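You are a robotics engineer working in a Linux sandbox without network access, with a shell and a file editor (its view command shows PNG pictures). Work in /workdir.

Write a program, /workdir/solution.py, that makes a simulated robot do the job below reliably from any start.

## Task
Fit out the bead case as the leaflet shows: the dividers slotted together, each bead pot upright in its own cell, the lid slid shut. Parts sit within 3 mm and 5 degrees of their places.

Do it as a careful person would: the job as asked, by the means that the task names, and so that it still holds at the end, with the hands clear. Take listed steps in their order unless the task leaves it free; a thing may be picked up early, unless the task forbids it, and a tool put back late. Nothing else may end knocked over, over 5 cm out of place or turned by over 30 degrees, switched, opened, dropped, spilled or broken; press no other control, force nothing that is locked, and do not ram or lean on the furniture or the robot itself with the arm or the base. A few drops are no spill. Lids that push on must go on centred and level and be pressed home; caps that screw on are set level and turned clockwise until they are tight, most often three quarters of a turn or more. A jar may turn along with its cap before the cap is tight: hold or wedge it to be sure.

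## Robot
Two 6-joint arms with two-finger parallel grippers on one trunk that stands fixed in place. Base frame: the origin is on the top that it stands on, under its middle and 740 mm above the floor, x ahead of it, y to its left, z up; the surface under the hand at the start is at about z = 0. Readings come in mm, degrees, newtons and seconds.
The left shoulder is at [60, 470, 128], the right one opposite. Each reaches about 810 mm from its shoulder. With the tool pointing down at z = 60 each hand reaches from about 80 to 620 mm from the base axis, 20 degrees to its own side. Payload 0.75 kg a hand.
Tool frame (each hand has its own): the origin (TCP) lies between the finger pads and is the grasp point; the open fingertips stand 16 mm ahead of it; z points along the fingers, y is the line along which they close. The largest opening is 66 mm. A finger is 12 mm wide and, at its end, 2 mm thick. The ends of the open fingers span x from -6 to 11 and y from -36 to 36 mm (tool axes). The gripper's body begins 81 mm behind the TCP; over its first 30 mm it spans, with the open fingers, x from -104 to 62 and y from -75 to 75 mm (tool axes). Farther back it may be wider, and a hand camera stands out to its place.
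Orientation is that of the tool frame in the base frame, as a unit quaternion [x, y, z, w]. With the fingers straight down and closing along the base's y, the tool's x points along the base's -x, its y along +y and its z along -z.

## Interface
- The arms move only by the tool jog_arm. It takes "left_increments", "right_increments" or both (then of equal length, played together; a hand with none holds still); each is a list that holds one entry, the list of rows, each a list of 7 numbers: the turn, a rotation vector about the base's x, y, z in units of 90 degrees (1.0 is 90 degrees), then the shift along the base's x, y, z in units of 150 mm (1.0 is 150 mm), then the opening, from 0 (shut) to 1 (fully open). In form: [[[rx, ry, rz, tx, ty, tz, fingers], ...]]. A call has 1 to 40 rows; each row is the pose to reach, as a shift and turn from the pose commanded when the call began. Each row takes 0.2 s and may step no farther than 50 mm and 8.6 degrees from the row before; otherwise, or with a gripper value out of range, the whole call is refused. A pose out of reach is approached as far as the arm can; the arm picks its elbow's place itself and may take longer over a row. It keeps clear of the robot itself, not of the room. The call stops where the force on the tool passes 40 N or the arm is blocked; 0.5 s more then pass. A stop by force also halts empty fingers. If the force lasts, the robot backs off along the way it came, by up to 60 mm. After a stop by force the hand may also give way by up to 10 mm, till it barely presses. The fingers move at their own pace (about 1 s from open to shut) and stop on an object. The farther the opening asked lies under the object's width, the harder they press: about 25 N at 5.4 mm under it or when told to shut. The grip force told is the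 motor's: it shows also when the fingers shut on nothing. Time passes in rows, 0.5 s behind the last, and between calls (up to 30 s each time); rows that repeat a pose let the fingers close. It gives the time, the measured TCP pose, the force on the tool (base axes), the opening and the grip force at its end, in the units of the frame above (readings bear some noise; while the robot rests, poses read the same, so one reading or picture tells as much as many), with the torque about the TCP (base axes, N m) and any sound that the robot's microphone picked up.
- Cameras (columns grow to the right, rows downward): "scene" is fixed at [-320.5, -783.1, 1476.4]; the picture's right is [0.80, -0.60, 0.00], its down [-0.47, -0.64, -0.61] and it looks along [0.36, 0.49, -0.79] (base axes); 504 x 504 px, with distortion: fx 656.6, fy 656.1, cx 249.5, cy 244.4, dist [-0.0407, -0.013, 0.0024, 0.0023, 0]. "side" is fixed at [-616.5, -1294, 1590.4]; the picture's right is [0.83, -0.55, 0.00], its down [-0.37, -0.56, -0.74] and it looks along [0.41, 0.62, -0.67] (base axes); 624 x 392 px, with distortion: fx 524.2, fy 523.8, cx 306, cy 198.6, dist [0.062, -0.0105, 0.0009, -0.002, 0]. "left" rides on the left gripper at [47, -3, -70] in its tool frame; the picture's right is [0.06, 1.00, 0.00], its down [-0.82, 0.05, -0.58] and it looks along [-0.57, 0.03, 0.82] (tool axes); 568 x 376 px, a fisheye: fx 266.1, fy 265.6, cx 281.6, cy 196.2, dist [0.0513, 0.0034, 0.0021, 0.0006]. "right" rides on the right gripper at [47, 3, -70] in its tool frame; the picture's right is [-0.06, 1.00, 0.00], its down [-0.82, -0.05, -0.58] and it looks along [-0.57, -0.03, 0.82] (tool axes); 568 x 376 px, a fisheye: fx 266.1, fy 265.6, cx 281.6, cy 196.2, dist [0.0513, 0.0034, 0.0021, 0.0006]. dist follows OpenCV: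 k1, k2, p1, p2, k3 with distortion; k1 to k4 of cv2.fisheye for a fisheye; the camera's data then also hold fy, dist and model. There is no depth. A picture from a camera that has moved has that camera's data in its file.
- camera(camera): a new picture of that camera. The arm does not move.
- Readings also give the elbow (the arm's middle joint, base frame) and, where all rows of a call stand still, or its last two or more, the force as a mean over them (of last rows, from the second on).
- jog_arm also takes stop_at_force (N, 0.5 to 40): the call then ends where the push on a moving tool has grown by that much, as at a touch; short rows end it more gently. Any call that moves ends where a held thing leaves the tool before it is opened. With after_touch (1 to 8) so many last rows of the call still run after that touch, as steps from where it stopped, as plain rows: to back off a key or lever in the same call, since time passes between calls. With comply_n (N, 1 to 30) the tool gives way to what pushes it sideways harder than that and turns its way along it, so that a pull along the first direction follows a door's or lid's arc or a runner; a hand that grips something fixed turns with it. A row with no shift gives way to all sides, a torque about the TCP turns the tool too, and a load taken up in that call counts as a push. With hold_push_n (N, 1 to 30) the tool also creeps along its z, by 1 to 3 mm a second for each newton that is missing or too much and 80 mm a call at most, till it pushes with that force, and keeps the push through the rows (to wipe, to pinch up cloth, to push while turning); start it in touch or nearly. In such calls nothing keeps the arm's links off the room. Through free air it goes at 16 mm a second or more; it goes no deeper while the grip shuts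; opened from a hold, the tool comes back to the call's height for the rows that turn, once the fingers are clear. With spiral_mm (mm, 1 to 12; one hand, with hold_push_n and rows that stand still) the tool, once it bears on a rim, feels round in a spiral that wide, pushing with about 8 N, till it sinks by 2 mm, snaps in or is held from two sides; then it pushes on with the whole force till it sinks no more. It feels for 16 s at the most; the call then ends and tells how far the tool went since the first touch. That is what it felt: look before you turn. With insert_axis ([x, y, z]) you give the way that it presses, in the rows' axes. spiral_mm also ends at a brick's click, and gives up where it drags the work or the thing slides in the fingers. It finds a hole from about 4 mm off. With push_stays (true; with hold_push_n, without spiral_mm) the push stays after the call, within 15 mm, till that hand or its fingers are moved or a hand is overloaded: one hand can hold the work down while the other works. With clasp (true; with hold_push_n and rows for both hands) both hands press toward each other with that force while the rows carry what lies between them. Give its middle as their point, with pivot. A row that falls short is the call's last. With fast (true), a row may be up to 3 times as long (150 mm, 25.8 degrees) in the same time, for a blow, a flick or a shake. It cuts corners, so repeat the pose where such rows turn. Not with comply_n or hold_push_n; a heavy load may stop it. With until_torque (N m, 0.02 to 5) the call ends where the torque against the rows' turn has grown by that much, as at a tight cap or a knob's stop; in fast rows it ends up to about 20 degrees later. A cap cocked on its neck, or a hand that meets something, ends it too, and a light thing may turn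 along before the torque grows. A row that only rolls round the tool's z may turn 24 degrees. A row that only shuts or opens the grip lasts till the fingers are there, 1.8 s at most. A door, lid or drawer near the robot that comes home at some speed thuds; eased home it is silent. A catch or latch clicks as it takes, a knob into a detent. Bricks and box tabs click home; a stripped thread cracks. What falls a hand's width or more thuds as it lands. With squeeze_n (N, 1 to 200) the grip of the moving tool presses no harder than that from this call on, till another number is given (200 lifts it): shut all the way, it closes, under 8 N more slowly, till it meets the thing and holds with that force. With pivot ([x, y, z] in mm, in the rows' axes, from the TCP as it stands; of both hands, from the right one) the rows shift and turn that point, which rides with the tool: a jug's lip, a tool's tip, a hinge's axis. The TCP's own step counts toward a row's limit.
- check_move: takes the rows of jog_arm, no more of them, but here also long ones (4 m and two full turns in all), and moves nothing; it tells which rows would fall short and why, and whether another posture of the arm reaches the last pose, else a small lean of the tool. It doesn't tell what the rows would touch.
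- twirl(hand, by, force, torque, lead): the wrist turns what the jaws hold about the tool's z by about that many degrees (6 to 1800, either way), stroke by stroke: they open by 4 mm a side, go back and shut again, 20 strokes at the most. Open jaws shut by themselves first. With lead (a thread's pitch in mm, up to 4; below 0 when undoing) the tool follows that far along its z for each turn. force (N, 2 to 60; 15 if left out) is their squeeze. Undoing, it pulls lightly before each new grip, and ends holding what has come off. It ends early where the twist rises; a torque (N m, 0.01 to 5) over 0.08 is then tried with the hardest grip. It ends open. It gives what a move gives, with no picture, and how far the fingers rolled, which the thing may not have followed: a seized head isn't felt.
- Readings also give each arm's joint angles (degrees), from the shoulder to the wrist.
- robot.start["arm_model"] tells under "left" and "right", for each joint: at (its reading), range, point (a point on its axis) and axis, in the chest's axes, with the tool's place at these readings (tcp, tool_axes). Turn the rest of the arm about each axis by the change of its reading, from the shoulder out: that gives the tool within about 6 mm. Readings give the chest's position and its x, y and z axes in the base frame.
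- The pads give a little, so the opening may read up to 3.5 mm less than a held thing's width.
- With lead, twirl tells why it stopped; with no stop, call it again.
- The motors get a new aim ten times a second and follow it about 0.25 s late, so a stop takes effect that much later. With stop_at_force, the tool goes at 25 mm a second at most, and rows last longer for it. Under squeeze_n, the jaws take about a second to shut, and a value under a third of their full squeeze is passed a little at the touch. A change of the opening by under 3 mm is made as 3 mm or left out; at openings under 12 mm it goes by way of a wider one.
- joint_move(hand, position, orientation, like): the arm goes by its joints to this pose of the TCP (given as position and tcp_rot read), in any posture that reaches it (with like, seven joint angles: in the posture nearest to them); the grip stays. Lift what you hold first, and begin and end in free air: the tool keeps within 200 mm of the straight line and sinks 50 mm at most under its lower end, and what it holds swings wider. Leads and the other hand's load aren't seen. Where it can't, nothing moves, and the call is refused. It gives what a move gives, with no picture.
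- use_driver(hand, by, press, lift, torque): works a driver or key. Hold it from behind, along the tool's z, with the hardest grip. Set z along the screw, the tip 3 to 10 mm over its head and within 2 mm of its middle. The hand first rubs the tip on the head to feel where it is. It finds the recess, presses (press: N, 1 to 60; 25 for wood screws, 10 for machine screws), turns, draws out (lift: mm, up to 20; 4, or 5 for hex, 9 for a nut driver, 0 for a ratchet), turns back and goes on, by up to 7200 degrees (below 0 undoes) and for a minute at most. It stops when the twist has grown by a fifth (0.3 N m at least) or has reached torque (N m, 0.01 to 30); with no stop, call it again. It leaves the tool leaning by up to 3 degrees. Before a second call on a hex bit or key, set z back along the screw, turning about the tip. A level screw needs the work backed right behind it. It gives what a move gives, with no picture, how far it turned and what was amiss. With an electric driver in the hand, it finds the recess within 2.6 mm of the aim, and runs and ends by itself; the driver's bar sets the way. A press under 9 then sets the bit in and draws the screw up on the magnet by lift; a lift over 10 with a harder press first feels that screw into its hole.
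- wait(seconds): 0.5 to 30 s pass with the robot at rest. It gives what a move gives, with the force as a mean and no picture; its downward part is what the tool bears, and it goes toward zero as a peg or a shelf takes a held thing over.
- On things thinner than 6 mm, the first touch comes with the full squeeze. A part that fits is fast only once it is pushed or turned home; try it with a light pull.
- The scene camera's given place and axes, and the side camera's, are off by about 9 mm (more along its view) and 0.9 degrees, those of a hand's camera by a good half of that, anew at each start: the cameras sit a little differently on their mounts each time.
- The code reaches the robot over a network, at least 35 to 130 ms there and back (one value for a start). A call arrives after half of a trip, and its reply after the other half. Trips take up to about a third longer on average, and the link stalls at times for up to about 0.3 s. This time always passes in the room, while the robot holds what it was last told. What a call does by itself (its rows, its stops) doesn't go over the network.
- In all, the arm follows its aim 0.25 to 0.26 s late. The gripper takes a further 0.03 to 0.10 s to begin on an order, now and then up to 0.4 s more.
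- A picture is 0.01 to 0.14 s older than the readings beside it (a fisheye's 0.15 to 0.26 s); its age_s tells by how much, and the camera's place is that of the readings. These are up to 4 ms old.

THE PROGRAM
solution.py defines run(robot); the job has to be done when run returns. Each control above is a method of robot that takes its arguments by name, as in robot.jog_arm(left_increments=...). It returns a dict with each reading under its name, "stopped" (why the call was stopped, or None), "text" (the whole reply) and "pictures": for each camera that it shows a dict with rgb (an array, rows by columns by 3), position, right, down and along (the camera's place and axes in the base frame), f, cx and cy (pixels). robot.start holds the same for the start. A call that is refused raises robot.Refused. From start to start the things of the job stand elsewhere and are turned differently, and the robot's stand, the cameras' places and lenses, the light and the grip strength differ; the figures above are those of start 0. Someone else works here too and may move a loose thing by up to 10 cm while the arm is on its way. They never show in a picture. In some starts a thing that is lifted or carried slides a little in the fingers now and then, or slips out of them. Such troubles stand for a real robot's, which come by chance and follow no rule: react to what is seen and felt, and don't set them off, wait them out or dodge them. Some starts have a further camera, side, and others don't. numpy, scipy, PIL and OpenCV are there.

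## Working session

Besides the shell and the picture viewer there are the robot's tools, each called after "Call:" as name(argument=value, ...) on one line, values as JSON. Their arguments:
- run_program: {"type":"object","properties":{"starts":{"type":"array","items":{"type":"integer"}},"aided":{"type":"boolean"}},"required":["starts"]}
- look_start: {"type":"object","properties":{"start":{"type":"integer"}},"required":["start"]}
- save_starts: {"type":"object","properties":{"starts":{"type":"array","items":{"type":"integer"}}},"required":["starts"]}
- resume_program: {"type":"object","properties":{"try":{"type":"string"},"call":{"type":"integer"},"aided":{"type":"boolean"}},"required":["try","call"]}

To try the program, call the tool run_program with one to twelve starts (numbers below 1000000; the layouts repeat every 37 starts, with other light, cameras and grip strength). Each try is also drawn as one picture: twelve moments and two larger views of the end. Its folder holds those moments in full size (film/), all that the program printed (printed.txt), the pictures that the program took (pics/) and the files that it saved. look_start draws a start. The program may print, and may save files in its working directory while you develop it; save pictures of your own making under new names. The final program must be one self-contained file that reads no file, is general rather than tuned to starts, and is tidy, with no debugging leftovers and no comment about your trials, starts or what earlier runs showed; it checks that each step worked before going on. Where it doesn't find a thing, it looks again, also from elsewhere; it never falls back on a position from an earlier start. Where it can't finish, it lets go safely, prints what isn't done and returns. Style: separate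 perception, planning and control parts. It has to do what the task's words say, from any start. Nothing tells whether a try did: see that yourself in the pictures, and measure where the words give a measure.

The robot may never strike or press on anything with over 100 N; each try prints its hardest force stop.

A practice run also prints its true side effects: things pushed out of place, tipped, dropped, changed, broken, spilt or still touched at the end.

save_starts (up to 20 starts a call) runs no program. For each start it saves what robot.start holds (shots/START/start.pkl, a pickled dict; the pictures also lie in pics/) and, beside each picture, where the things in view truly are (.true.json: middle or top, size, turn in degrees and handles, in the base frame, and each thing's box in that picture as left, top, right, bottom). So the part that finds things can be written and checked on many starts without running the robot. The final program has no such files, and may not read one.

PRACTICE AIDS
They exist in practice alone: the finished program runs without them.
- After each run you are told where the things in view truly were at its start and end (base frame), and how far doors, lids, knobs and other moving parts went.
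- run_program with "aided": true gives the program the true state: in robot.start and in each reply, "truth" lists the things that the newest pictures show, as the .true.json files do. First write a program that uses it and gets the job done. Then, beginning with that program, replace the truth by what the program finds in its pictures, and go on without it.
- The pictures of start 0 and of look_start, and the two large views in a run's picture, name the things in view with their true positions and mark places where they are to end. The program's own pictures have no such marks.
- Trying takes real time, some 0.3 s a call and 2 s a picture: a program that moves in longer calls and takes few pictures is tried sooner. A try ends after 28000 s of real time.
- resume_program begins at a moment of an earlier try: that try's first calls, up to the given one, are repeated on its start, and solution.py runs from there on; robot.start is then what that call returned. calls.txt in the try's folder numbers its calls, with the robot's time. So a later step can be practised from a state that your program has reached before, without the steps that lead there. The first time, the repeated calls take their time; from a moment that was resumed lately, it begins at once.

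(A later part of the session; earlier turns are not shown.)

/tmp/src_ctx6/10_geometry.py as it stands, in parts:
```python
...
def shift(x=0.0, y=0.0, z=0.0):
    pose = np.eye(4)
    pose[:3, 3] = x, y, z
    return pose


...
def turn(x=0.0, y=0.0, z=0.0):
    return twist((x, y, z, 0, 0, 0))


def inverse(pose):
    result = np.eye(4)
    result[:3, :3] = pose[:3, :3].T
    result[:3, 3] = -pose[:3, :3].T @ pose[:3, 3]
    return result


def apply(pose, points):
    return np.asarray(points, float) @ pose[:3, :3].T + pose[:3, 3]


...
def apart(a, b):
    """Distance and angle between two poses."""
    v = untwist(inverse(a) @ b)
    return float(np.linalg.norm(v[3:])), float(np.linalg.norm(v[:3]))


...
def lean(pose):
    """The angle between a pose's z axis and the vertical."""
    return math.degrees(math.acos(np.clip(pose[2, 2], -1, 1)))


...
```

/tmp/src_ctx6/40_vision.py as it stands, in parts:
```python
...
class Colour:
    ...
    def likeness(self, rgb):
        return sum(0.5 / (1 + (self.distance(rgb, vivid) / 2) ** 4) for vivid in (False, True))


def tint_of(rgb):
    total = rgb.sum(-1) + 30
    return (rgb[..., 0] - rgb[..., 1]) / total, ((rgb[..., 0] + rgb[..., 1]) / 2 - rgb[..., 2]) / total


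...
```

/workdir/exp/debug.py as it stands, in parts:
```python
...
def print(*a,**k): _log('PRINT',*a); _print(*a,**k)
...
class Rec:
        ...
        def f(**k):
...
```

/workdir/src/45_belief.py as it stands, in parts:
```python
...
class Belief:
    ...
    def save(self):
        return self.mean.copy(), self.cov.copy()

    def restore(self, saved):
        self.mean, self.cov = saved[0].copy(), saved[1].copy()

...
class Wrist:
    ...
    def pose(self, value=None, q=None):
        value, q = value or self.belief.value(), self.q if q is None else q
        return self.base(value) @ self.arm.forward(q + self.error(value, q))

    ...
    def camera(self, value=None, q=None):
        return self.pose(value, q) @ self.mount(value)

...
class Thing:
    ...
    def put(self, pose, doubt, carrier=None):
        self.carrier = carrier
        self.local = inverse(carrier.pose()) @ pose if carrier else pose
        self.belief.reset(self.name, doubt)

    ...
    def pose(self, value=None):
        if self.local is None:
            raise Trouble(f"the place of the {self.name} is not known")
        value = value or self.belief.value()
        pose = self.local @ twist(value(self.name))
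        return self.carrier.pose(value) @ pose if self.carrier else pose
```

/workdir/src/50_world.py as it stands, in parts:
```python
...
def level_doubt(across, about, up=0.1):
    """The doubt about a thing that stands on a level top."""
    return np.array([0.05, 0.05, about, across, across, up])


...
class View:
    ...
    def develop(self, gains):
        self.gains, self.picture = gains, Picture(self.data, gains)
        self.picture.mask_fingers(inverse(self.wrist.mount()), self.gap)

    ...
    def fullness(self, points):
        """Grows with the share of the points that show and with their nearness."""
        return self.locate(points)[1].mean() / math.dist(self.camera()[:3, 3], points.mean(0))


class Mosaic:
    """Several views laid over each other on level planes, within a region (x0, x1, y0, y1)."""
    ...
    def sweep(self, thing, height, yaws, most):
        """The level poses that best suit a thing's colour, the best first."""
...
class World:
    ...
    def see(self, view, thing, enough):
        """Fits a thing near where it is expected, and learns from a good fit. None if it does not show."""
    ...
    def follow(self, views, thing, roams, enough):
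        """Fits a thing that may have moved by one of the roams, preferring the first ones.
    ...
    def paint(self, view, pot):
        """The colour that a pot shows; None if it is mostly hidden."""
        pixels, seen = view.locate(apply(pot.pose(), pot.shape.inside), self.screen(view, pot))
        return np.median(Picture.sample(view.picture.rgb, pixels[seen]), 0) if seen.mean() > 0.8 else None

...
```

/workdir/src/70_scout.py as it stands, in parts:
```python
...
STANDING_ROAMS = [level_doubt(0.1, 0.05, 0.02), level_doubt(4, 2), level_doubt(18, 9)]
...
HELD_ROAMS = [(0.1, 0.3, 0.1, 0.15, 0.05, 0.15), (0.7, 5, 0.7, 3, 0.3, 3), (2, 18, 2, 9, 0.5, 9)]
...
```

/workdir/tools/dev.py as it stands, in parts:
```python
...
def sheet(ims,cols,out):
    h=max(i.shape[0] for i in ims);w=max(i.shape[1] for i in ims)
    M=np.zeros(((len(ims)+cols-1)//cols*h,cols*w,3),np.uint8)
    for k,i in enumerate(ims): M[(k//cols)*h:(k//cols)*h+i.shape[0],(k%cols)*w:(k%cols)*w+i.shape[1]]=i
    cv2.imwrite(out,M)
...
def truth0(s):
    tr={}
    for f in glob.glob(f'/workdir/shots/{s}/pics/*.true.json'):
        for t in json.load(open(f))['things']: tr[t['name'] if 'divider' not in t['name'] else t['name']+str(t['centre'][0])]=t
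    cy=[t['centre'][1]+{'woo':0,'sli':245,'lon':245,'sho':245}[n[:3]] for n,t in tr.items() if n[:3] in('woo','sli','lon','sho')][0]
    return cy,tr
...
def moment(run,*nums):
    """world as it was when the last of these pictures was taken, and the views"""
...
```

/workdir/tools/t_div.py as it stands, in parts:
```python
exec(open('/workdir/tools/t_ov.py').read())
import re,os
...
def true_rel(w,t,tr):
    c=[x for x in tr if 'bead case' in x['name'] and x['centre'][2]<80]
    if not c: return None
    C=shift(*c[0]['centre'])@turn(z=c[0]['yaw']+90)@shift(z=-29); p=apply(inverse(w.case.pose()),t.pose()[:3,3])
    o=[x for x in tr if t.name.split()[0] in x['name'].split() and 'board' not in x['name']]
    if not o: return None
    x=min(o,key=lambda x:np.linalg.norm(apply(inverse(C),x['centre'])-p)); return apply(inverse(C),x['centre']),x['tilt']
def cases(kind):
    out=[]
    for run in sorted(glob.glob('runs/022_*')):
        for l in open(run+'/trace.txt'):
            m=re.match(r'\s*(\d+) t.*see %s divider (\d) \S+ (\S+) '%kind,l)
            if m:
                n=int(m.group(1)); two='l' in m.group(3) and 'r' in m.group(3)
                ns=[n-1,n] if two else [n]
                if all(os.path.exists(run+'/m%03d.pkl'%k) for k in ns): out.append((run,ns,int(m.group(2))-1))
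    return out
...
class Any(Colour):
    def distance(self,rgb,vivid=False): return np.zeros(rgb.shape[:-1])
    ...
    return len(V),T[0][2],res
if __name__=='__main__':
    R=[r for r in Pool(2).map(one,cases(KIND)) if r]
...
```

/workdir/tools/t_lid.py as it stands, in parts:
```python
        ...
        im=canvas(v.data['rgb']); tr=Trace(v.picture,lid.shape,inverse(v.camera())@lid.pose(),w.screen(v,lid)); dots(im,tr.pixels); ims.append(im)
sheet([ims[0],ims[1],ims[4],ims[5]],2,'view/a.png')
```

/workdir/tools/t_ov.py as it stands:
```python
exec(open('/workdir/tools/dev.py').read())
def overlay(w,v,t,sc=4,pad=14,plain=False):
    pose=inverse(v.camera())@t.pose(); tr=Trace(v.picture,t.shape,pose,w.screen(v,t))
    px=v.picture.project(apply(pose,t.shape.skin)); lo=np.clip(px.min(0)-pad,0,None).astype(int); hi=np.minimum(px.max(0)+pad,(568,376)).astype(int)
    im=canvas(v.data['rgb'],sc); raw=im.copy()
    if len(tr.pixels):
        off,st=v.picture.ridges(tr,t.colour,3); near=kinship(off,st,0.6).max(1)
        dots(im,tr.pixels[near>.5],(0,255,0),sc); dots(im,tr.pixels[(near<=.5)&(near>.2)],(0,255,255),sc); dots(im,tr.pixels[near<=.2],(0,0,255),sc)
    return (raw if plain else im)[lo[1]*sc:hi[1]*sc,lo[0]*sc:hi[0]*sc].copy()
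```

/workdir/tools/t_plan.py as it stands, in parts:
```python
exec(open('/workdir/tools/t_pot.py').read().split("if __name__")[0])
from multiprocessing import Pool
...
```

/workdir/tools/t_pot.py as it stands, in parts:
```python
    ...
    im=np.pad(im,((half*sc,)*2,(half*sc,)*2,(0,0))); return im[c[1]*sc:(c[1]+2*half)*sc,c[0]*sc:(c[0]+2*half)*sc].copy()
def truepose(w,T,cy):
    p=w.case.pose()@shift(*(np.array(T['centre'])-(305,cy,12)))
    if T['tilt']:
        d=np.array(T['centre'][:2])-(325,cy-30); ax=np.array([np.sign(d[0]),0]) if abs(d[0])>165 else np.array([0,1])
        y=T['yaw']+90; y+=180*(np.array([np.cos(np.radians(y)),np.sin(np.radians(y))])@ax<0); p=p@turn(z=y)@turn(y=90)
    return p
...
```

```bash
cd /workdir && export OMP_NUM_THREADS=1 && cat > tools/t_held.py <<'E'
exec(open('/workdir/tools/t_ov.py').read())
import re,os
from multiprocessing import Pool
def true_rel(w,t,tr):
    c=[x for x in tr if 'bead case' in x['name'] and x['centre'][2]<80]
    if not c: return None
    C=shift(*c[0]['centre'])@turn(z=c[0]['yaw']+90)@shift(z=-29)
    o=[x for x in tr if x['name']==t.name.replace(' ',' bead ')]
    return (apply(inverse(C),o[0]['centre']),o[0]['tilt']) if o else None
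def sequences(pat):
    out=[]
    for run in sorted(glob.glob(pat)):
        cur=None
        for l in open(run+'/trace.txt'):
            if 'fingers 0 ->' in l: cur=[run,None,[]]; out.append(cur)
            elif ' fingers ' in l or 'PRINT' in l: cur=None
            m=re.match(r'\s*(\d+) t.*see (\w+) pot \d.*TRUE',l)
            if m and cur: cur[1]=m.group(2); cur[2].append(int(m.group(1)))
    return [s for s in out if s[1]]
def one(s):
    run,name,ns=s; w,V=moment(run,ns[0]); t=[p for p in w.pots if p.name.startswith(name+' ')][0]; wr=t.carrier
    if not isinstance(wr,Wrist): return None
    T=true_rel(w,t,V[0].truth)
    if T is None or abs(T[0][0])>70 or abs(T[0][1])>80: return None
    w.follow(V,w.case,STANDING_ROAMS,0.46); keep=w.belief.save(); res=[]
    def err(): return apply(inverse(wr.pose()),t.pose()[:3,3])-apply(inverse(wr.pose())@w.case.pose(),T[0])
    res.append(err())
    for roams in (HELD_ROAMS[:1],HELD_ROAMS):
        w.belief.restore(keep); q=w.follow(V,t,roams,0.3); res.append(err())
    return run[-7:],ns[0],name,lean(wr.pose()@turn(x=180)),T[1],np.array(res)
if __name__=='__main__':
    R=[r for r in Pool(2).map(one,sequences('runs/024_*')) if r]
    for lo,hi in ((0,30),(30,90)):
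        a=np.array([r[5] for r in R if lo<=r[3]<hi]); print(lo,len(a),'mean\n',a.mean(0),'\nstd\n',a.std(0))
    for r in R:
        if np.abs(r[5]).max()>2.2: print(*r[:3],'%.0f'%r[3],r[4],*r[5].round(1))
E
time python3 tools/t_held.py
```

```text
0 83 mean
 [[ 0.21 -0.01 -0.15]
 [ 0.38 -0.01 -0.27]
 [ 0.38 -0.01 -0.27]] 
std
 [[0.73 0.45 0.51]
 [0.53 0.46 0.63]
 [0.53 0.46 0.63]]
30 17 mean
 [[-0.77 -0.15  0.01]
 [-0.83 -0.08  0.53]
 [-0.83 -0.08  0.53]] 
std
 [[0.82 0.48 1.21]
 [0.73 0.48 1.51]
 [0.73 0.48 1.51]]
start46 344 orange 45 3 [-1.4  0.4  2.6] [-1.2  0.4  2.3] [-1.2  0.4  2.3]
start62 394 blue 45 2 [-1.7  0.2  0.9] [-2.6  0.2  3. ] [-2.6  0.2  3. ]
start70 351 orange 44 2 [-1.9 -0.2  1.6] [-2.2 -0.   2.5] [-2.2 -0.   2.5]
start71 450 pink 0 0 [ 2.6  0.7 -0.9] [ 1.3  0.7 -0.7] [ 1.3  0.7 -0.7]
real	0m56.858s
user	1m44.685s
sys	0m1.639s
```

```bash
cd /workdir && export OMP_NUM_THREADS=1 && cat > /tmp/c.py <<'E'
exec(open('/workdir/tools/t_ov.py').read())
ims=[]
for run,cy,p in (('runs/024_start73',-10,(483,219,32)),('runs/024_start64',90,(280,293,32))):
    ns=sorted(int(f[-7:-4]) for f in glob.glob(run+'/m*.pkl')); w,V=moment(run,*ns); t=w.pots[8]
    P=w.case.pose()@shift(*(np.array(p)-(305,cy,12))); V=sorted(V,key=lambda v:-v.fullness(apply(P,t.shape.skin)))[:5]
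    for v in V:
        v.develop(w.gains[v.side]); t.put(P,level_doubt(2,.1,.4)); f=w.see(v,t,.1); c=w.paint(v,t)
        print(v.side,f and round(f.quality,2),c,c is not None and (np.array(tint_of(c)).round(3),t.colour.distance(c).round(1),t.colour.likeness(c).round(2)),w.gains[v.side])
        ims.append(cv2.resize(overlay(w,v,t,3,22),(220,220)))
    t.local=None; reg=(35,615,cy-500,cy+530); M=Mosaic(w,moment(run,*ns[-14:])[1],reg,3.5); print([x[:2,3].round() for x in M.sweep(t,24,[0],8)],P[:2,3])
sheet(ims,5,'view/a.png')
E
rm -f view/a.png; python3 /tmp/c.py
```

```text
left 0.43 [123.93 131.99 139.67] (array([-0.02, -0.03], dtype=float32), np.float64(1.9), np.float64(0.55)) [1.03 0.97 1.  ]
left 0.49 [162.7  170.   174.81] (array([-0.01, -0.02], dtype=float32), np.float64(1.1), np.float64(0.9)) [1.03 0.97 1.  ]
left 0.57 [122.58 130.12 137.38] (array([-0.02, -0.03], dtype=float32), np.float64(1.8), np.float64(0.6)) [1.03 0.97 1.  ]
left 0.41 [111.35 118.01 122.42] (array([-0.02, -0.02], dtype=float32), np.float64(1.5), np.float64(0.78)) [1.03 0.97 1.  ]
right 0.63 [111.62 117.68 122.2 ] (array([-0.02, -0.02], dtype=float32), np.float64(1.4), np.float64(0.8)) [0.96 1.   1.04]
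[array([514., -86.]), array([504., -10.]), array([511.,  15.]), array([  46., -125.]), array([602., -52.]), array([206., 508.]), array([ 161., -370.]), array([ 203., -500.])] [487.6 224. ]
left 0.7 [176.32 193.19 201.95] (array([-0.03, -0.03], dtype=float32), np.float64(2.2), np.float64(0.42)) [0.96 1.   1.04]
left 0.71 [165.07 181.11 189.38] (array([-0.03, -0.03], dtype=float32), np.float64(2.2), np.float64(0.41)) [0.96 1.   1.04]
left 0.52 [149.69 158.86 160.91] (array([-0.02, -0.01], dtype=float32), np.float64(1.1), np.float64(0.91)) [0.96 1.   1.04]
left 0.75 [193.84 208.05 212.19] (array([-0.02, -0.02], dtype=float32), np.float64(1.4), np.float64(0.79)) [0.96 1.   1.04]
left 0.74 [242.63 252.55 263.86] (array([-0.01, -0.02], dtype=float32), np.float64(1.4), np.float64(0.8)) [0.96 1.   1.04]
[array([518., -14.]), array([511.,  87.]), array([ 63., 594.]), array([584.,  42.]), array([602., -32.]), array([602., -84.]), array([  42., -123.]), array([154., 360.])] [284.96 295.81]
```

View /workdir/view/a.png

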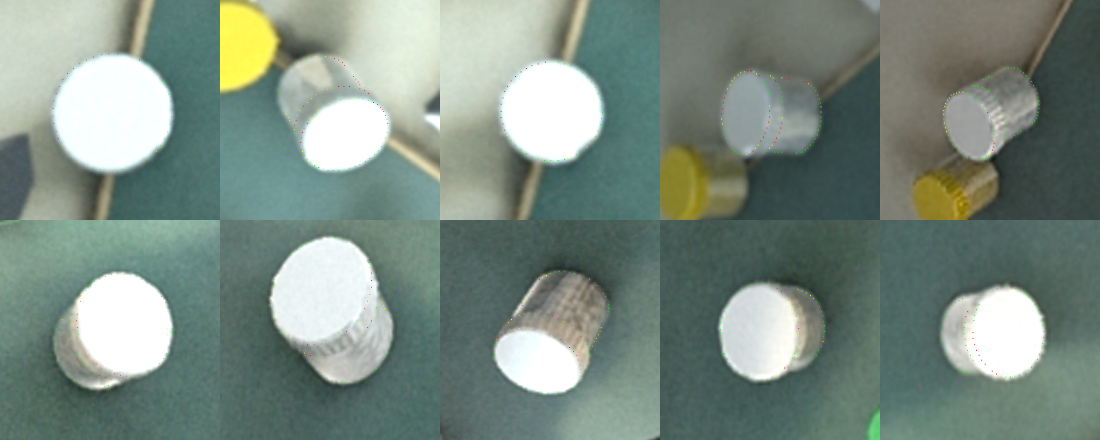

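```bash
cd /workdir && export OMP_NUM_THREADS=1 && cat > /tmp/c.py <<'E'
exec(open('/workdir/tools/t_ov.py').read())
from multiprocessing import Pool
def one(run):
    s=int(run.split('start')[1])%37; cy,tr=truth0(s)
    first=min([int(f[-7:-4]) for f in glob.glob(run+'/state_*.pkl')] or [62])
    ns=sorted(int(f[-7:-4]) for f in glob.glob(run+'/m*.pkl')); ns=[n for n in ns if n<first][-12:]+[n for n in ns if n>first][:1]
    w,V=moment(run,*ns); out={}
    exec(open('/workdir/tools/t_pot.py').read().split('def truepose')[1].split('if __name__')[0].join(['def truepose','']),globals())
    for t in w.pots:
        P=t.pose() if t.local is not None else truepose(w,tr[t.name.replace(' ',' bead ')],cy); t.put(P,level_doubt(1,1)); cs=[]
        for v in V:
            v.develop(w.gains[v.side]); c=w.paint(v,t)
            if c is not None and apart(v.camera(),P)[0]<400: cs.append(c)
        cs=np.array(cs); out[t.name[:3]]=(np.median(np.array(tint_of(cs)),1),np.median(cs.mean(1)),t.colour.likeness(cs).mean())
    return run,out
R=Pool(2).map(one,sorted(glob.glob('runs/02[24]_*')))
for run,o in R: print(run[5:],(o['whi'][0]*1000).round(),round(o['whi'][1]),' '.join('%s%.2f'%(k,v[2]) for k,v in o.items()))
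E
python3 /tmp/c.py
```

```text
multiprocessing.pool.RemoteTraceback: 
"""
Traceback (most recent call last):
  File "/tmp/c.py", line 14, in one
    cs=np.array(cs); out[t.name[:3]]=(np.median(np.array(tint_of(cs)),1),np.median(cs.mean(1)),t.colour.likeness(cs).mean())
                                                         ~~~~~~~^^^^
  File "/workdir/src/40_vision.py", line 33, in tint_of
    return (rgb[..., 0] - rgb[..., 1]) / total, ((rgb[..., 0] + rgb[..., 1]) / 2 - rgb[..., 2]) / total
            ~~~^^^^^^^^
IndexError: index 0 is out of bounds for axis 0 with size 0
"""

The above exception was the direct cause of the following exception:

Traceback (most recent call last):
  File "/tmp/c.py", line 16, in <module>
    R=Pool(2).map(one,sorted(glob.glob('runs/02[24]_*')))
IndexError: index 0 is out of bounds for axis 0 with size 0
```

```bash
cd /workdir && export OMP_NUM_THREADS=1 && sed -i 's/cs=np.array(cs);/cs=np.array(cs or [[1.,1,1]]);/; s/\[-12:\]+/[-16:]+/' /tmp/c.py && python3 /tmp/c.py
```

```text
022_start0 [-13.  -8.] 168 red0.84 ora0.88 yel1.00 gre0.85 tea0.69 blu0.98 pur1.00 pin0.91 whi0.99
022_start13 [-5.  3.] 192 red0.88 ora0.98 yel1.00 gre0.53 tea1.00 blu0.60 pur0.89 pin1.00 whi1.00
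022_start16 [-3.  7.] 188 red1.00 ora0.63 yel0.95 gre1.00 tea0.57 blu0.70 pur1.00 pin0.89 whi1.00
022_start2 [-2.  4.] 136 red0.97 ora1.00 yel1.00 gre0.01 tea0.61 blu0.99 pur0.96 pin1.00 whi1.00
022_start25 [-10.  -9.] 133 red0.97 ora0.97 yel1.00 gre0.86 tea1.00 blu0.88 pur0.95 pin1.00 whi0.98
022_start27 [-5.  7.] 172 red0.95 ora1.00 yel1.00 gre0.96 tea0.66 blu0.61 pur0.89 pin1.00 whi1.00
022_start3 [-5.  4.] 130 red0.93 ora1.00 yel1.00 gre1.00 tea0.01 blu0.65 pur0.91 pin1.00 whi1.00
022_start34 [-6. -0.] 151 red1.00 ora0.53 yel0.92 gre0.92 tea0.54 blu0.92 pur0.89 pin1.00 whi1.00
022_start4 [-7. -5.] 194 red0.93 ora0.98 yel0.60 gre0.99 tea1.00 blu0.52 pur0.90 pin0.84 whi0.97
022_start9 [-5.  0.] 135 red0.98 ora0.70 yel1.00 gre0.43 tea0.94 blu1.00 pur0.99 pin1.00 whi1.00
024_start37 [ 3. 19.] 193 red0.87 ora0.92 yel1.00 gre0.92 tea0.55 blu0.86 pur0.84 pin0.97 whi0.88
024_start41 [-6. -3.] 172 red0.86 ora1.00 yel0.63 gre0.94 tea1.00 blu0.70 pur1.00 pin0.93 whi1.00
024_start42 [-7.  0.] 183 red0.98 ora0.79 yel0.85 gre0.98 tea0.99 blu0.92 pur0.93 pin1.00 whi1.00
024_start46 [-4. -0.] 212 red0.99 ora0.00 yel1.00 gre0.44 tea1.00 blu1.00 pur0.96 pin1.00 whi1.00
024_start51 [-8. -0.] 173 red0.99 ora1.00 yel1.00 gre0.98 tea0.95 blu0.99 pur1.00 pin0.00 whi1.00
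024_start55 [-2.  6.] 161 red1.00 ora1.00 yel1.00 gre0.97 tea0.69 blu0.90 pur0.99 pin1.00 whi0.99
024_start60 [-1.  5.] 148 red0.95 ora0.95 yel1.00 gre0.74 tea1.00 blu0.60 pur1.00 pin1.00 whi1.00
024_start62 [-10.  -3.] 141 red0.92 ora1.00 yel0.99 gre0.70 tea1.00 blu0.68 pur0.94 pin1.00 whi0.99
024_start64 [-15. -15.] 169 red0.98 ora1.00 yel0.99 gre0.96 tea0.57 blu0.74 pur1.00 pin0.93 whi0.83
024_start70 [-5. -2.] 166 red0.87 ora0.88 yel0.94 gre0.92 tea0.63 blu1.00 pur0.98 pin0.95 whi1.00
024_start71 [-7. -2.] 104 red1.00 ora0.66 yel0.92 gre0.85 tea0.60 blu0.97 pur1.00 pin1.00 whi1.00
024_start73 [-18. -27.] 126 red0.92 ora0.59 yel1.00 gre1.00 tea0.99 blu0.56 pur0.98 pin0.99 whi0.58
```

```bash
cd /workdir && wc -l src/*.py && cat src/00_head.py src/10_geometry.py src/30_parts.py
```

```text
    17 src/00_head.py
    74 src/10_geometry.py
    87 src/20_arm.py
   251 src/30_parts.py
   192 src/40_vision.py
   164 src/45_belief.py
   332 src/50_world.py
   311 src/55_planner.py
   194 src/60_control.py
   205 src/70_scout.py
   274 src/80_job.py
  2101 total
"""Fit out the bead case: slot the dividers in, set the nine pots, slide the lid shut.

Parts of this file: geometry, models, perception, planning, control, the job.
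Lengths are in mm and angles in degrees. Poses are 4 x 4 matrices in a world frame
that is level with the table and lies close to the robot's base frame.
"""
import copy
import functools
import heapq
import itertools
import math
from dataclasses import dataclass

import cv2
import numpy as np
from scipy.spatial import cKDTree
from scipy.spatial.transform import Rotation
# ======================================================================================
# Geometry
# ======================================================================================


class Trouble(Exception):
    """A step did not go as planned."""


def shift(x=0.0, y=0.0, z=0.0):
    pose = np.eye(4)
    pose[:3, 3] = x, y, z
    return pose


def twist(v):
    """The pose for a rotation vector v[:3] and a shift v[3:]."""
    pose = shift(*v[3:])
    pose[:3, :3] = cv2.Rodrigues(np.radians(np.array(v[:3], float)))[0]
    return pose


def untwist(pose):
    r = pose[:3, :3]
    sine = np.array([r[2, 1] - r[1, 2], r[0, 2] - r[2, 0], r[1, 0] - r[0, 1]]) / 2
    size, cosine = math.sqrt(sine @ sine), (r.trace() - 1) / 2
    if cosine < -0.9:
        return np.r_[Rotation.from_matrix(r).as_rotvec(degrees=True), pose[:3, 3]]
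    scale = math.atan2(size, cosine) / size if size > 1e-9 else 1.0
    return np.concatenate([np.degrees(sine * scale), pose[:3, 3]])


def turn(x=0.0, y=0.0, z=0.0):
    return twist((x, y, z, 0, 0, 0))


def inverse(pose):
    result = np.eye(4)
    result[:3, :3] = pose[:3, :3].T
    result[:3, 3] = -pose[:3, :3].T @ pose[:3, 3]
    return result


def apply(pose, points):
    return np.asarray(points, float) @ pose[:3, :3].T + pose[:3, 3]


def unit(v):
    return v / (np.linalg.norm(v, axis=-1, keepdims=True) + 1e-12)


def between(a, b, share):
    """The pose that lies a share of the straight way from a to b."""
    return a @ twist(untwist(inverse(a) @ b) * share)


def apart(a, b):
    """Distance and angle between two poses."""
    v = untwist(inverse(a) @ b)
    return float(np.linalg.norm(v[3:])), float(np.linalg.norm(v[:3]))


def heading(pose):
    return math.degrees(math.atan2(pose[1, 0], pose[0, 0]))


def lean(pose):
    """The angle between a pose's z axis and the vertical."""
    return math.degrees(math.acos(np.clip(pose[2, 2], -1, 1)))


def downward(yaw=0.0, pitch=0.0, roll=0.0):
    """A tool that points down; at yaw 0 it closes along y and its camera looks along +x."""
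    return turn(z=yaw) @ turn(y=180 + pitch) @ turn(x=roll)
# ======================================================================================
# Models: the parts, each in its own frame with z up
# ======================================================================================

TIP = np.array([2.6, 0.0, 15.7])
HAND_BODY = [(-45, 24, -75, 75, -125, -81), (24, 62, -24, 24, -111, -58), (-108, -45, -28, 28, -150, -100),
             (-28, 28, -42, 42, -215, -125)]


def loop(corners):
    return list(zip(corners, corners[1:] + corners[:1]))


def frame(x0, x1, y0, y1, z):
    return loop([(x0, y0, z), (x1, y0, z), (x1, y1, z), (x0, y1, z)])


def outline(x0, x1, y0, y1, z0, z1):
    posts = [((x, y, z0), (x, y, z1)) for x in (x0, x1) for y in (y0, y1)]
    return frame(x0, x1, y0, y1, z0) + frame(x0, x1, y0, y1, z1) + posts


def lattice(xs, ys, zs):
    return np.array(list(itertools.product(xs, ys, zs)), float)


def circle(count):
    angles = np.arange(count) * 2 * math.pi / count
    return np.c_[np.cos(angles), np.sin(angles), 0 * angles]


def hidden(points, eye, boxes, skin=0.3):
    """Which points lie behind one of the boxes (x0, x1, y0, y1, z0, z1), seen from eye."""
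    if not len(boxes):
        return np.zeros(len(points), bool)
    rays = points - eye
    rays = np.where(np.abs(rays) < 1e-6, 1e-6, rays)[:, None]
    a, b = (boxes[:, 0::2] + skin - eye) / rays, (boxes[:, 1::2] - skin - eye) / rays
    enter, leave = np.minimum(a, b).max(2), np.maximum(a, b).min(2)
    return ((enter < leave) & (leave > 0) & (enter < 0.999)).any(1)


class Solid:
    """Opaque and clear boxes; their corners are rounded about the z axis."""

    def __init__(self, boxes, rounding=0.0, clear=()):
        self.boxes = np.array(boxes, float).reshape(-1, 6)
        self.solid, self.rounding = np.array([*boxes, *clear], float).reshape(-1, 6), rounding
        low, high = self.solid[:, 0::2].min(0, initial=0), self.solid[:, 1::2].max(0, initial=0)
        self.middle, self.radius = (low + high) / 2, np.linalg.norm(high - low) / 2
        self.slim = bool(high[0] - low[0] < 10)

    def hides(self, points, eye, margin):
        return hidden(points, eye, self.boxes, -margin)


def post(radius, low, high):
    return Solid([(-radius, radius, -radius, radius, low, high)], radius)


class Solids:
    """Placed solids, ready for measuring distances to them."""

    def __init__(self, placed):
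        prisms = [(inverse(pose @ shift(*(box[0::2] + box[1::2]) / 2))[:3], (box[1::2] - box[0::2]) / 2, solid.rounding)
                  for pose, solid in placed for box in solid.solid]
        self.frames, self.halves, self.roundings = map(np.array, zip(*prisms))

    def distances(self, points, which=slice(None)):
        frames, roundings = self.frames[which], self.roundings[which, None]
        beyond = np.abs(frames[:, :, :3] @ points.T + frames[:, :, 3:]) - self.halves[which, :, None]
        x, y, z = beyond[:, 0] + roundings, beyond[:, 1] + roundings, beyond[:, 2]
        flat = np.hypot(np.maximum(x, 0), np.maximum(y, 0)) + np.minimum(np.maximum(x, y), 0) - roundings
        return np.hypot(np.maximum(flat, 0), np.maximum(z, 0)) + np.minimum(np.maximum(flat, z), 0)

    def gap(self, points, most=60.0):
        """The least distance of the points to a solid; below zero inside one."""
        middle = points.mean(0)
        near = self.distances(middle[None])[:, 0] < most + np.linalg.norm(points - middle, axis=1).max()
        return float(self.distances(points, near).min(initial=most))


class Shape(Solid):
    """A solid with straight edges to look for, and points inside and around it."""

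    def __init__(self, edges, boxes, inside=(), around=(), step=3.0, clear=()):
        super().__init__(boxes, clear=clear)
        self.inside, self.around = np.reshape(inside, (-1, 3)), np.reshape(around, (-1, 3))
        points, tangents, groups = [], [], []
        for group, (a, b) in enumerate(np.reshape(edges, (-1, 2, 3))):
            count = max(1, round(np.linalg.norm(b - a) / step))
            points += [a + (b - a) * (k + 0.5) / count for k in range(count)]
            tangents += [unit(b - a)] * count
            groups += [group] * count
        self.points, self.tangents, self.groups = map(np.array, (points, tangents, groups))
        self.skin, self.least = self.points[::4], max(20, len(points) // 16)

    def contour(self, eye):
        seen = ~hidden(self.points, eye, self.boxes)
        return self.points[seen], self.tangents[seen], self.groups[seen]

    @staticmethod
    def painted(points):
        return np.ones(len(points), bool)


class PotShape(Solid):
    """A round pot with a slightly wider cap; the origin is its middle, z points to the cap."""
    HALF, CAP, BODY, NECK = 19.6, 17.45, 16.5, 10.2

    def __init__(self):
        super().__init__([(-18, 18, -18, 18, -20, 20)], 18.0)
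        self.inside = lattice((-8, 0, 8), (-8, 0, 8), (0, 10))
        self.around, self.least = 38 * circle(16), 24
        self.skin = np.concatenate([18 * circle(12) + (0, 0, z) for z in (-20, 0, 20)])

    def contour(self, eye):
        out = circle(48)
        along, up = np.cross((0, 0, 1), out), np.array([0.0, 0.0, 1.0])
        points, tangents, groups = [], [], []
        rims = ((self.CAP, self.HALF, eye[2] > self.HALF), (self.CAP, self.NECK, False),
                (self.BODY, -self.HALF, eye[2] < -self.HALF))
        for k, (radius, z, face_shows) in enumerate(rims):
            seen = (out @ eye > radius) | face_shows
            points += list(out[seen] * radius + up * z)
            tangents += list(along[seen])
            groups += list(4 * k + np.flatnonzero(seen) // 12)
        distance, bearing = math.hypot(*eye[:2]), math.atan2(eye[1], eye[0])
        walls = ((self.CAP, self.NECK, self.HALF), (self.BODY, -self.HALF, self.NECK))
        for k, ((radius, low, high), side) in enumerate(itertools.product(walls, (-1, 1))):
            if distance > 1.5 * radius:
                a = bearing + side * math.acos(radius / distance)
                heights = np.arange(low + 1.5, high, 2.5)
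                points += [(radius * math.cos(a), radius * math.sin(a), z) for z in heights]
                tangents += [up] * len(heights)
                groups += [12 + k] * len(heights)
        points, tangents, groups = map(np.array, (points, tangents, groups))
        seen = ~self.pierces(points, eye, self.CAP - 0.2, self.NECK + 0.2, self.HALF - 0.2)
        return points[seen], tangents[seen], groups[seen]

    def painted(self, points):
        """Only the cap has the pot's colour; the body is clear."""
        return points[:, 2] >= self.NECK

    def hides(self, points, eye, margin):
        return (self.pierces(points, eye, self.CAP + margin, self.NECK - margin, self.HALF + margin)
                | self.pierces(points, eye, self.BODY + margin, -self.HALF - margin, self.NECK))

    @staticmethod
    def pierces(points, eye, radius, low, high):
        rays = points - eye
        rise = np.where(np.abs(rays[:, 2]) < 1e-6, 1e-6, rays[:, 2])
        a, b = (low - eye[2]) / rise, (high - eye[2]) / rise
        enter, leave = np.maximum(np.minimum(a, b), 0), np.minimum(np.maximum(a, b), 0.999)
        nearest = np.clip(-rays[:, :2] @ eye[:2] / ((rays[:, :2] ** 2).sum(1) + 1e-9), enter, leave)
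        return (enter < leave) & (np.linalg.norm(eye[:2] + nearest[:, None] * rays[:, :2], axis=1) < radius)


def case_shape(x_out=84.0, y_out=96.0, x_in=76.0, y_in=88.0, top=58.0, sill=48.0, lip=52.8, floor=5.2):
    """The origin is the middle of the underside; the lid enters over the sill at -y."""
    edges = [((x_out, -y_out, top), (x_out, y_out, top)), ((x_out, y_out, top), (-x_out, y_out, top)),
             ((-x_out, y_out, top), (-x_out, -y_out, top)), ((x_in, y_in, top), (-x_in, y_in, top))]
    edges += [((-x_in, y, sill), (x_in, y, sill)) for y in (-y_out, -y_in)]
    edges += frame(-x_out, x_out, -y_out, y_out, 0) + frame(-x_in, x_in, -y_in, y_in, floor)
    boxes = [(-x_out, x_out, -y_out, y_out, 0, floor), (-x_out, x_out, y_in, y_out, 0, top),
             (-x_out, x_out, -y_out, -y_in, 0, sill)]
    for s in (-1, 1):
        edges += [((s * x_in, 10 - y_out, z), (s * x_in, y_in, z)) for z in (top, lip, sill)]
        edges += [((s * x_out, y, 0), (s * x_out, y, top)) for y in (-y_out, y_out)]
        wall, cheek = sorted((s * x_in, s * x_out)), sorted((s * (x_in + 4), s * x_out))
        boxes += [(*wall, -y_out, y_out, 0, sill), (*cheek, -y_out, y_out, 0, top),
                  (*wall, 3 - y_out, y_out, lip, top)]
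    span = np.linspace(-1, 1, 7)
    inside = [*lattice((-80, 80), span * 90, (55,)), *lattice(span * 78, (-92,), (45,)),
              *lattice(span * 78, (92,), (55,)), *lattice((-50, 0, 50), (-60, 0, 60), (6,))]
    return Shape(edges, boxes, inside, step=4.0)


def divider_shape(length, notches=(), thick=2.0, high=14.0, notch=4.5):
    """A strip along y about its middle; notches are where its upper edge is cut."""
    half = length / 2
    stops = [-half, *[y + s * notch for y in notches for s in (-1, 1)], half]
    edges = [((-thick, y, high), (thick, y, high)) for y in (-half, half)]
    for x in (-thick, thick):
        edges += [((x, a, high), (x, b, high)) for a, b in zip(stops[::2], stops[1::2])]
        edges += [((x, y, 2 - high), (x, y, high)) for y in (-half, half)]
        edges += [((x, 2 - half, -high), (x, half - 2, -high))]
    inside = lattice((0,), np.linspace(3 - half, half - 3, 14), (4, 12))
    around = [*lattice((0,), (-half - 12, -half - 6, half + 6, half + 12), (12,)),
              *lattice((-14, 14), (-half / 2, half / 2), (12,))]
    return Shape(edges, [(-thick, thick, -half, half, -high, high)], inside, around, step=2.5)


def lid_shape(wide=79.4, long=92.0, thick=3.2, reach=27.0, back=-81.6, front=-68.4, top=22.3):
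    """The origin is the middle of the underside; the handle is at the -y end."""
    handle = (-reach, reach, back, front, thick, top)
    inside = lattice(np.linspace(-22, 22, 7), (back + 3, front - 3), (top - 2,))
    around = [*lattice((-38, -33, 33, 38), (-75,), (top - 2,)), *lattice((-20, 0, 20), (-100, -45), (top - 2,))]
    return Shape(outline(*handle) + frame(-wide, wide, -long, long, thick), [handle], inside, around, 2.5,
                 [(-wide, wide, -long, long, 0, thick)])


def board_shape(wide=160.0, long=400.0, rim=5.0):
    """The origin is the middle of the top."""
    edges = frame(rim - wide, wide - rim, rim - long, long - rim, 0)
    xs, ys = np.linspace(-140, 140, 6), np.linspace(-380, 380, 14)
    inside = [*lattice((-148, 148), ys, (0,)), *lattice(xs, (-388, 388), (0,))]
    around = [*lattice((-170, 170), ys, (0,)), *lattice(xs, (-410, 410), (0,))]
    return Shape(edges, [(rim - wide, wide - rim, rim - long, long - rim, -0.7, 0)], inside, around, step=8.0)


def fingers_shape(gap):
    """The sharp edges of both fingers, in the tool's frame."""
    edges = []
    for s in (-1, 1):
        near, far = (7.6, s * gap / 2, 15.7), (-2.4, s * gap / 2, 15.7)
        edges += [(near, far), (far, (-27.8, s * (gap / 2 + 7.07), -54.0)),
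                  ((7.6, s * (gap / 2 + 1.4), 15.7), (13.4, s * (gap / 2 + 15.1), -14.1))]
    return Shape(edges, [], step=1.5)


def hand_solid(gap):
    """The fingers, the gripper's body and its camera, in the tool's frame."""
    boxes = list(HAND_BODY)
    for s in (-1, 1):
        for low, high, thick, x0, x1 in ((6, 16, 6, -6, 9.5), (-8, 6, 12.5, -11, 12.5),
                                         (-26, -8, 21, -18, 17), (-81, -26, 48, -38, 20)):
            boxes.append((x0, x1, *sorted((s * gap / 2, s * (gap / 2 + thick))), low, high))
    return Solid(boxes)


@functools.cache
def hand_skin(gap):
    """Points on the fingers and points on the gripper's body, in the tool's frame."""
    fingers = []
    for depth in (0, 3, 6, *range(8, 31, 2), 33, 37, 42, 48, 55, 63, 72, 84):
        inner, outer = 0.1 * depth, min(1.4 + 0.46 * depth + 0.6 * max(depth - 42, 0), 46)
        xs = np.linspace(-2.4 - 0.364 * depth, min(7.6 + 0.194 * depth, 20), 4)
        for across, y in ((xs, gap / 2 + outer), (xs[::3], gap / 2 + inner)):
            fingers += list(lattice(across, (-y, y), [TIP[2] - depth]))
    body = [lattice(*(np.linspace(a, b, round((b - a) / 24) + 1) for a, b in np.reshape(box, (3, 2)))) for box in HAND_BODY]
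    return np.array(fingers), np.concatenate(body)


def limb(a, b):
    """A pose at a whose z axis points to b."""
    along = unit(b - a)
    side = unit(np.cross((0.01, 0, 1), along))
    pose = shift(*a)
    pose[:3, :3] = np.c_[side, np.cross(along, side), along]
    return pose
```

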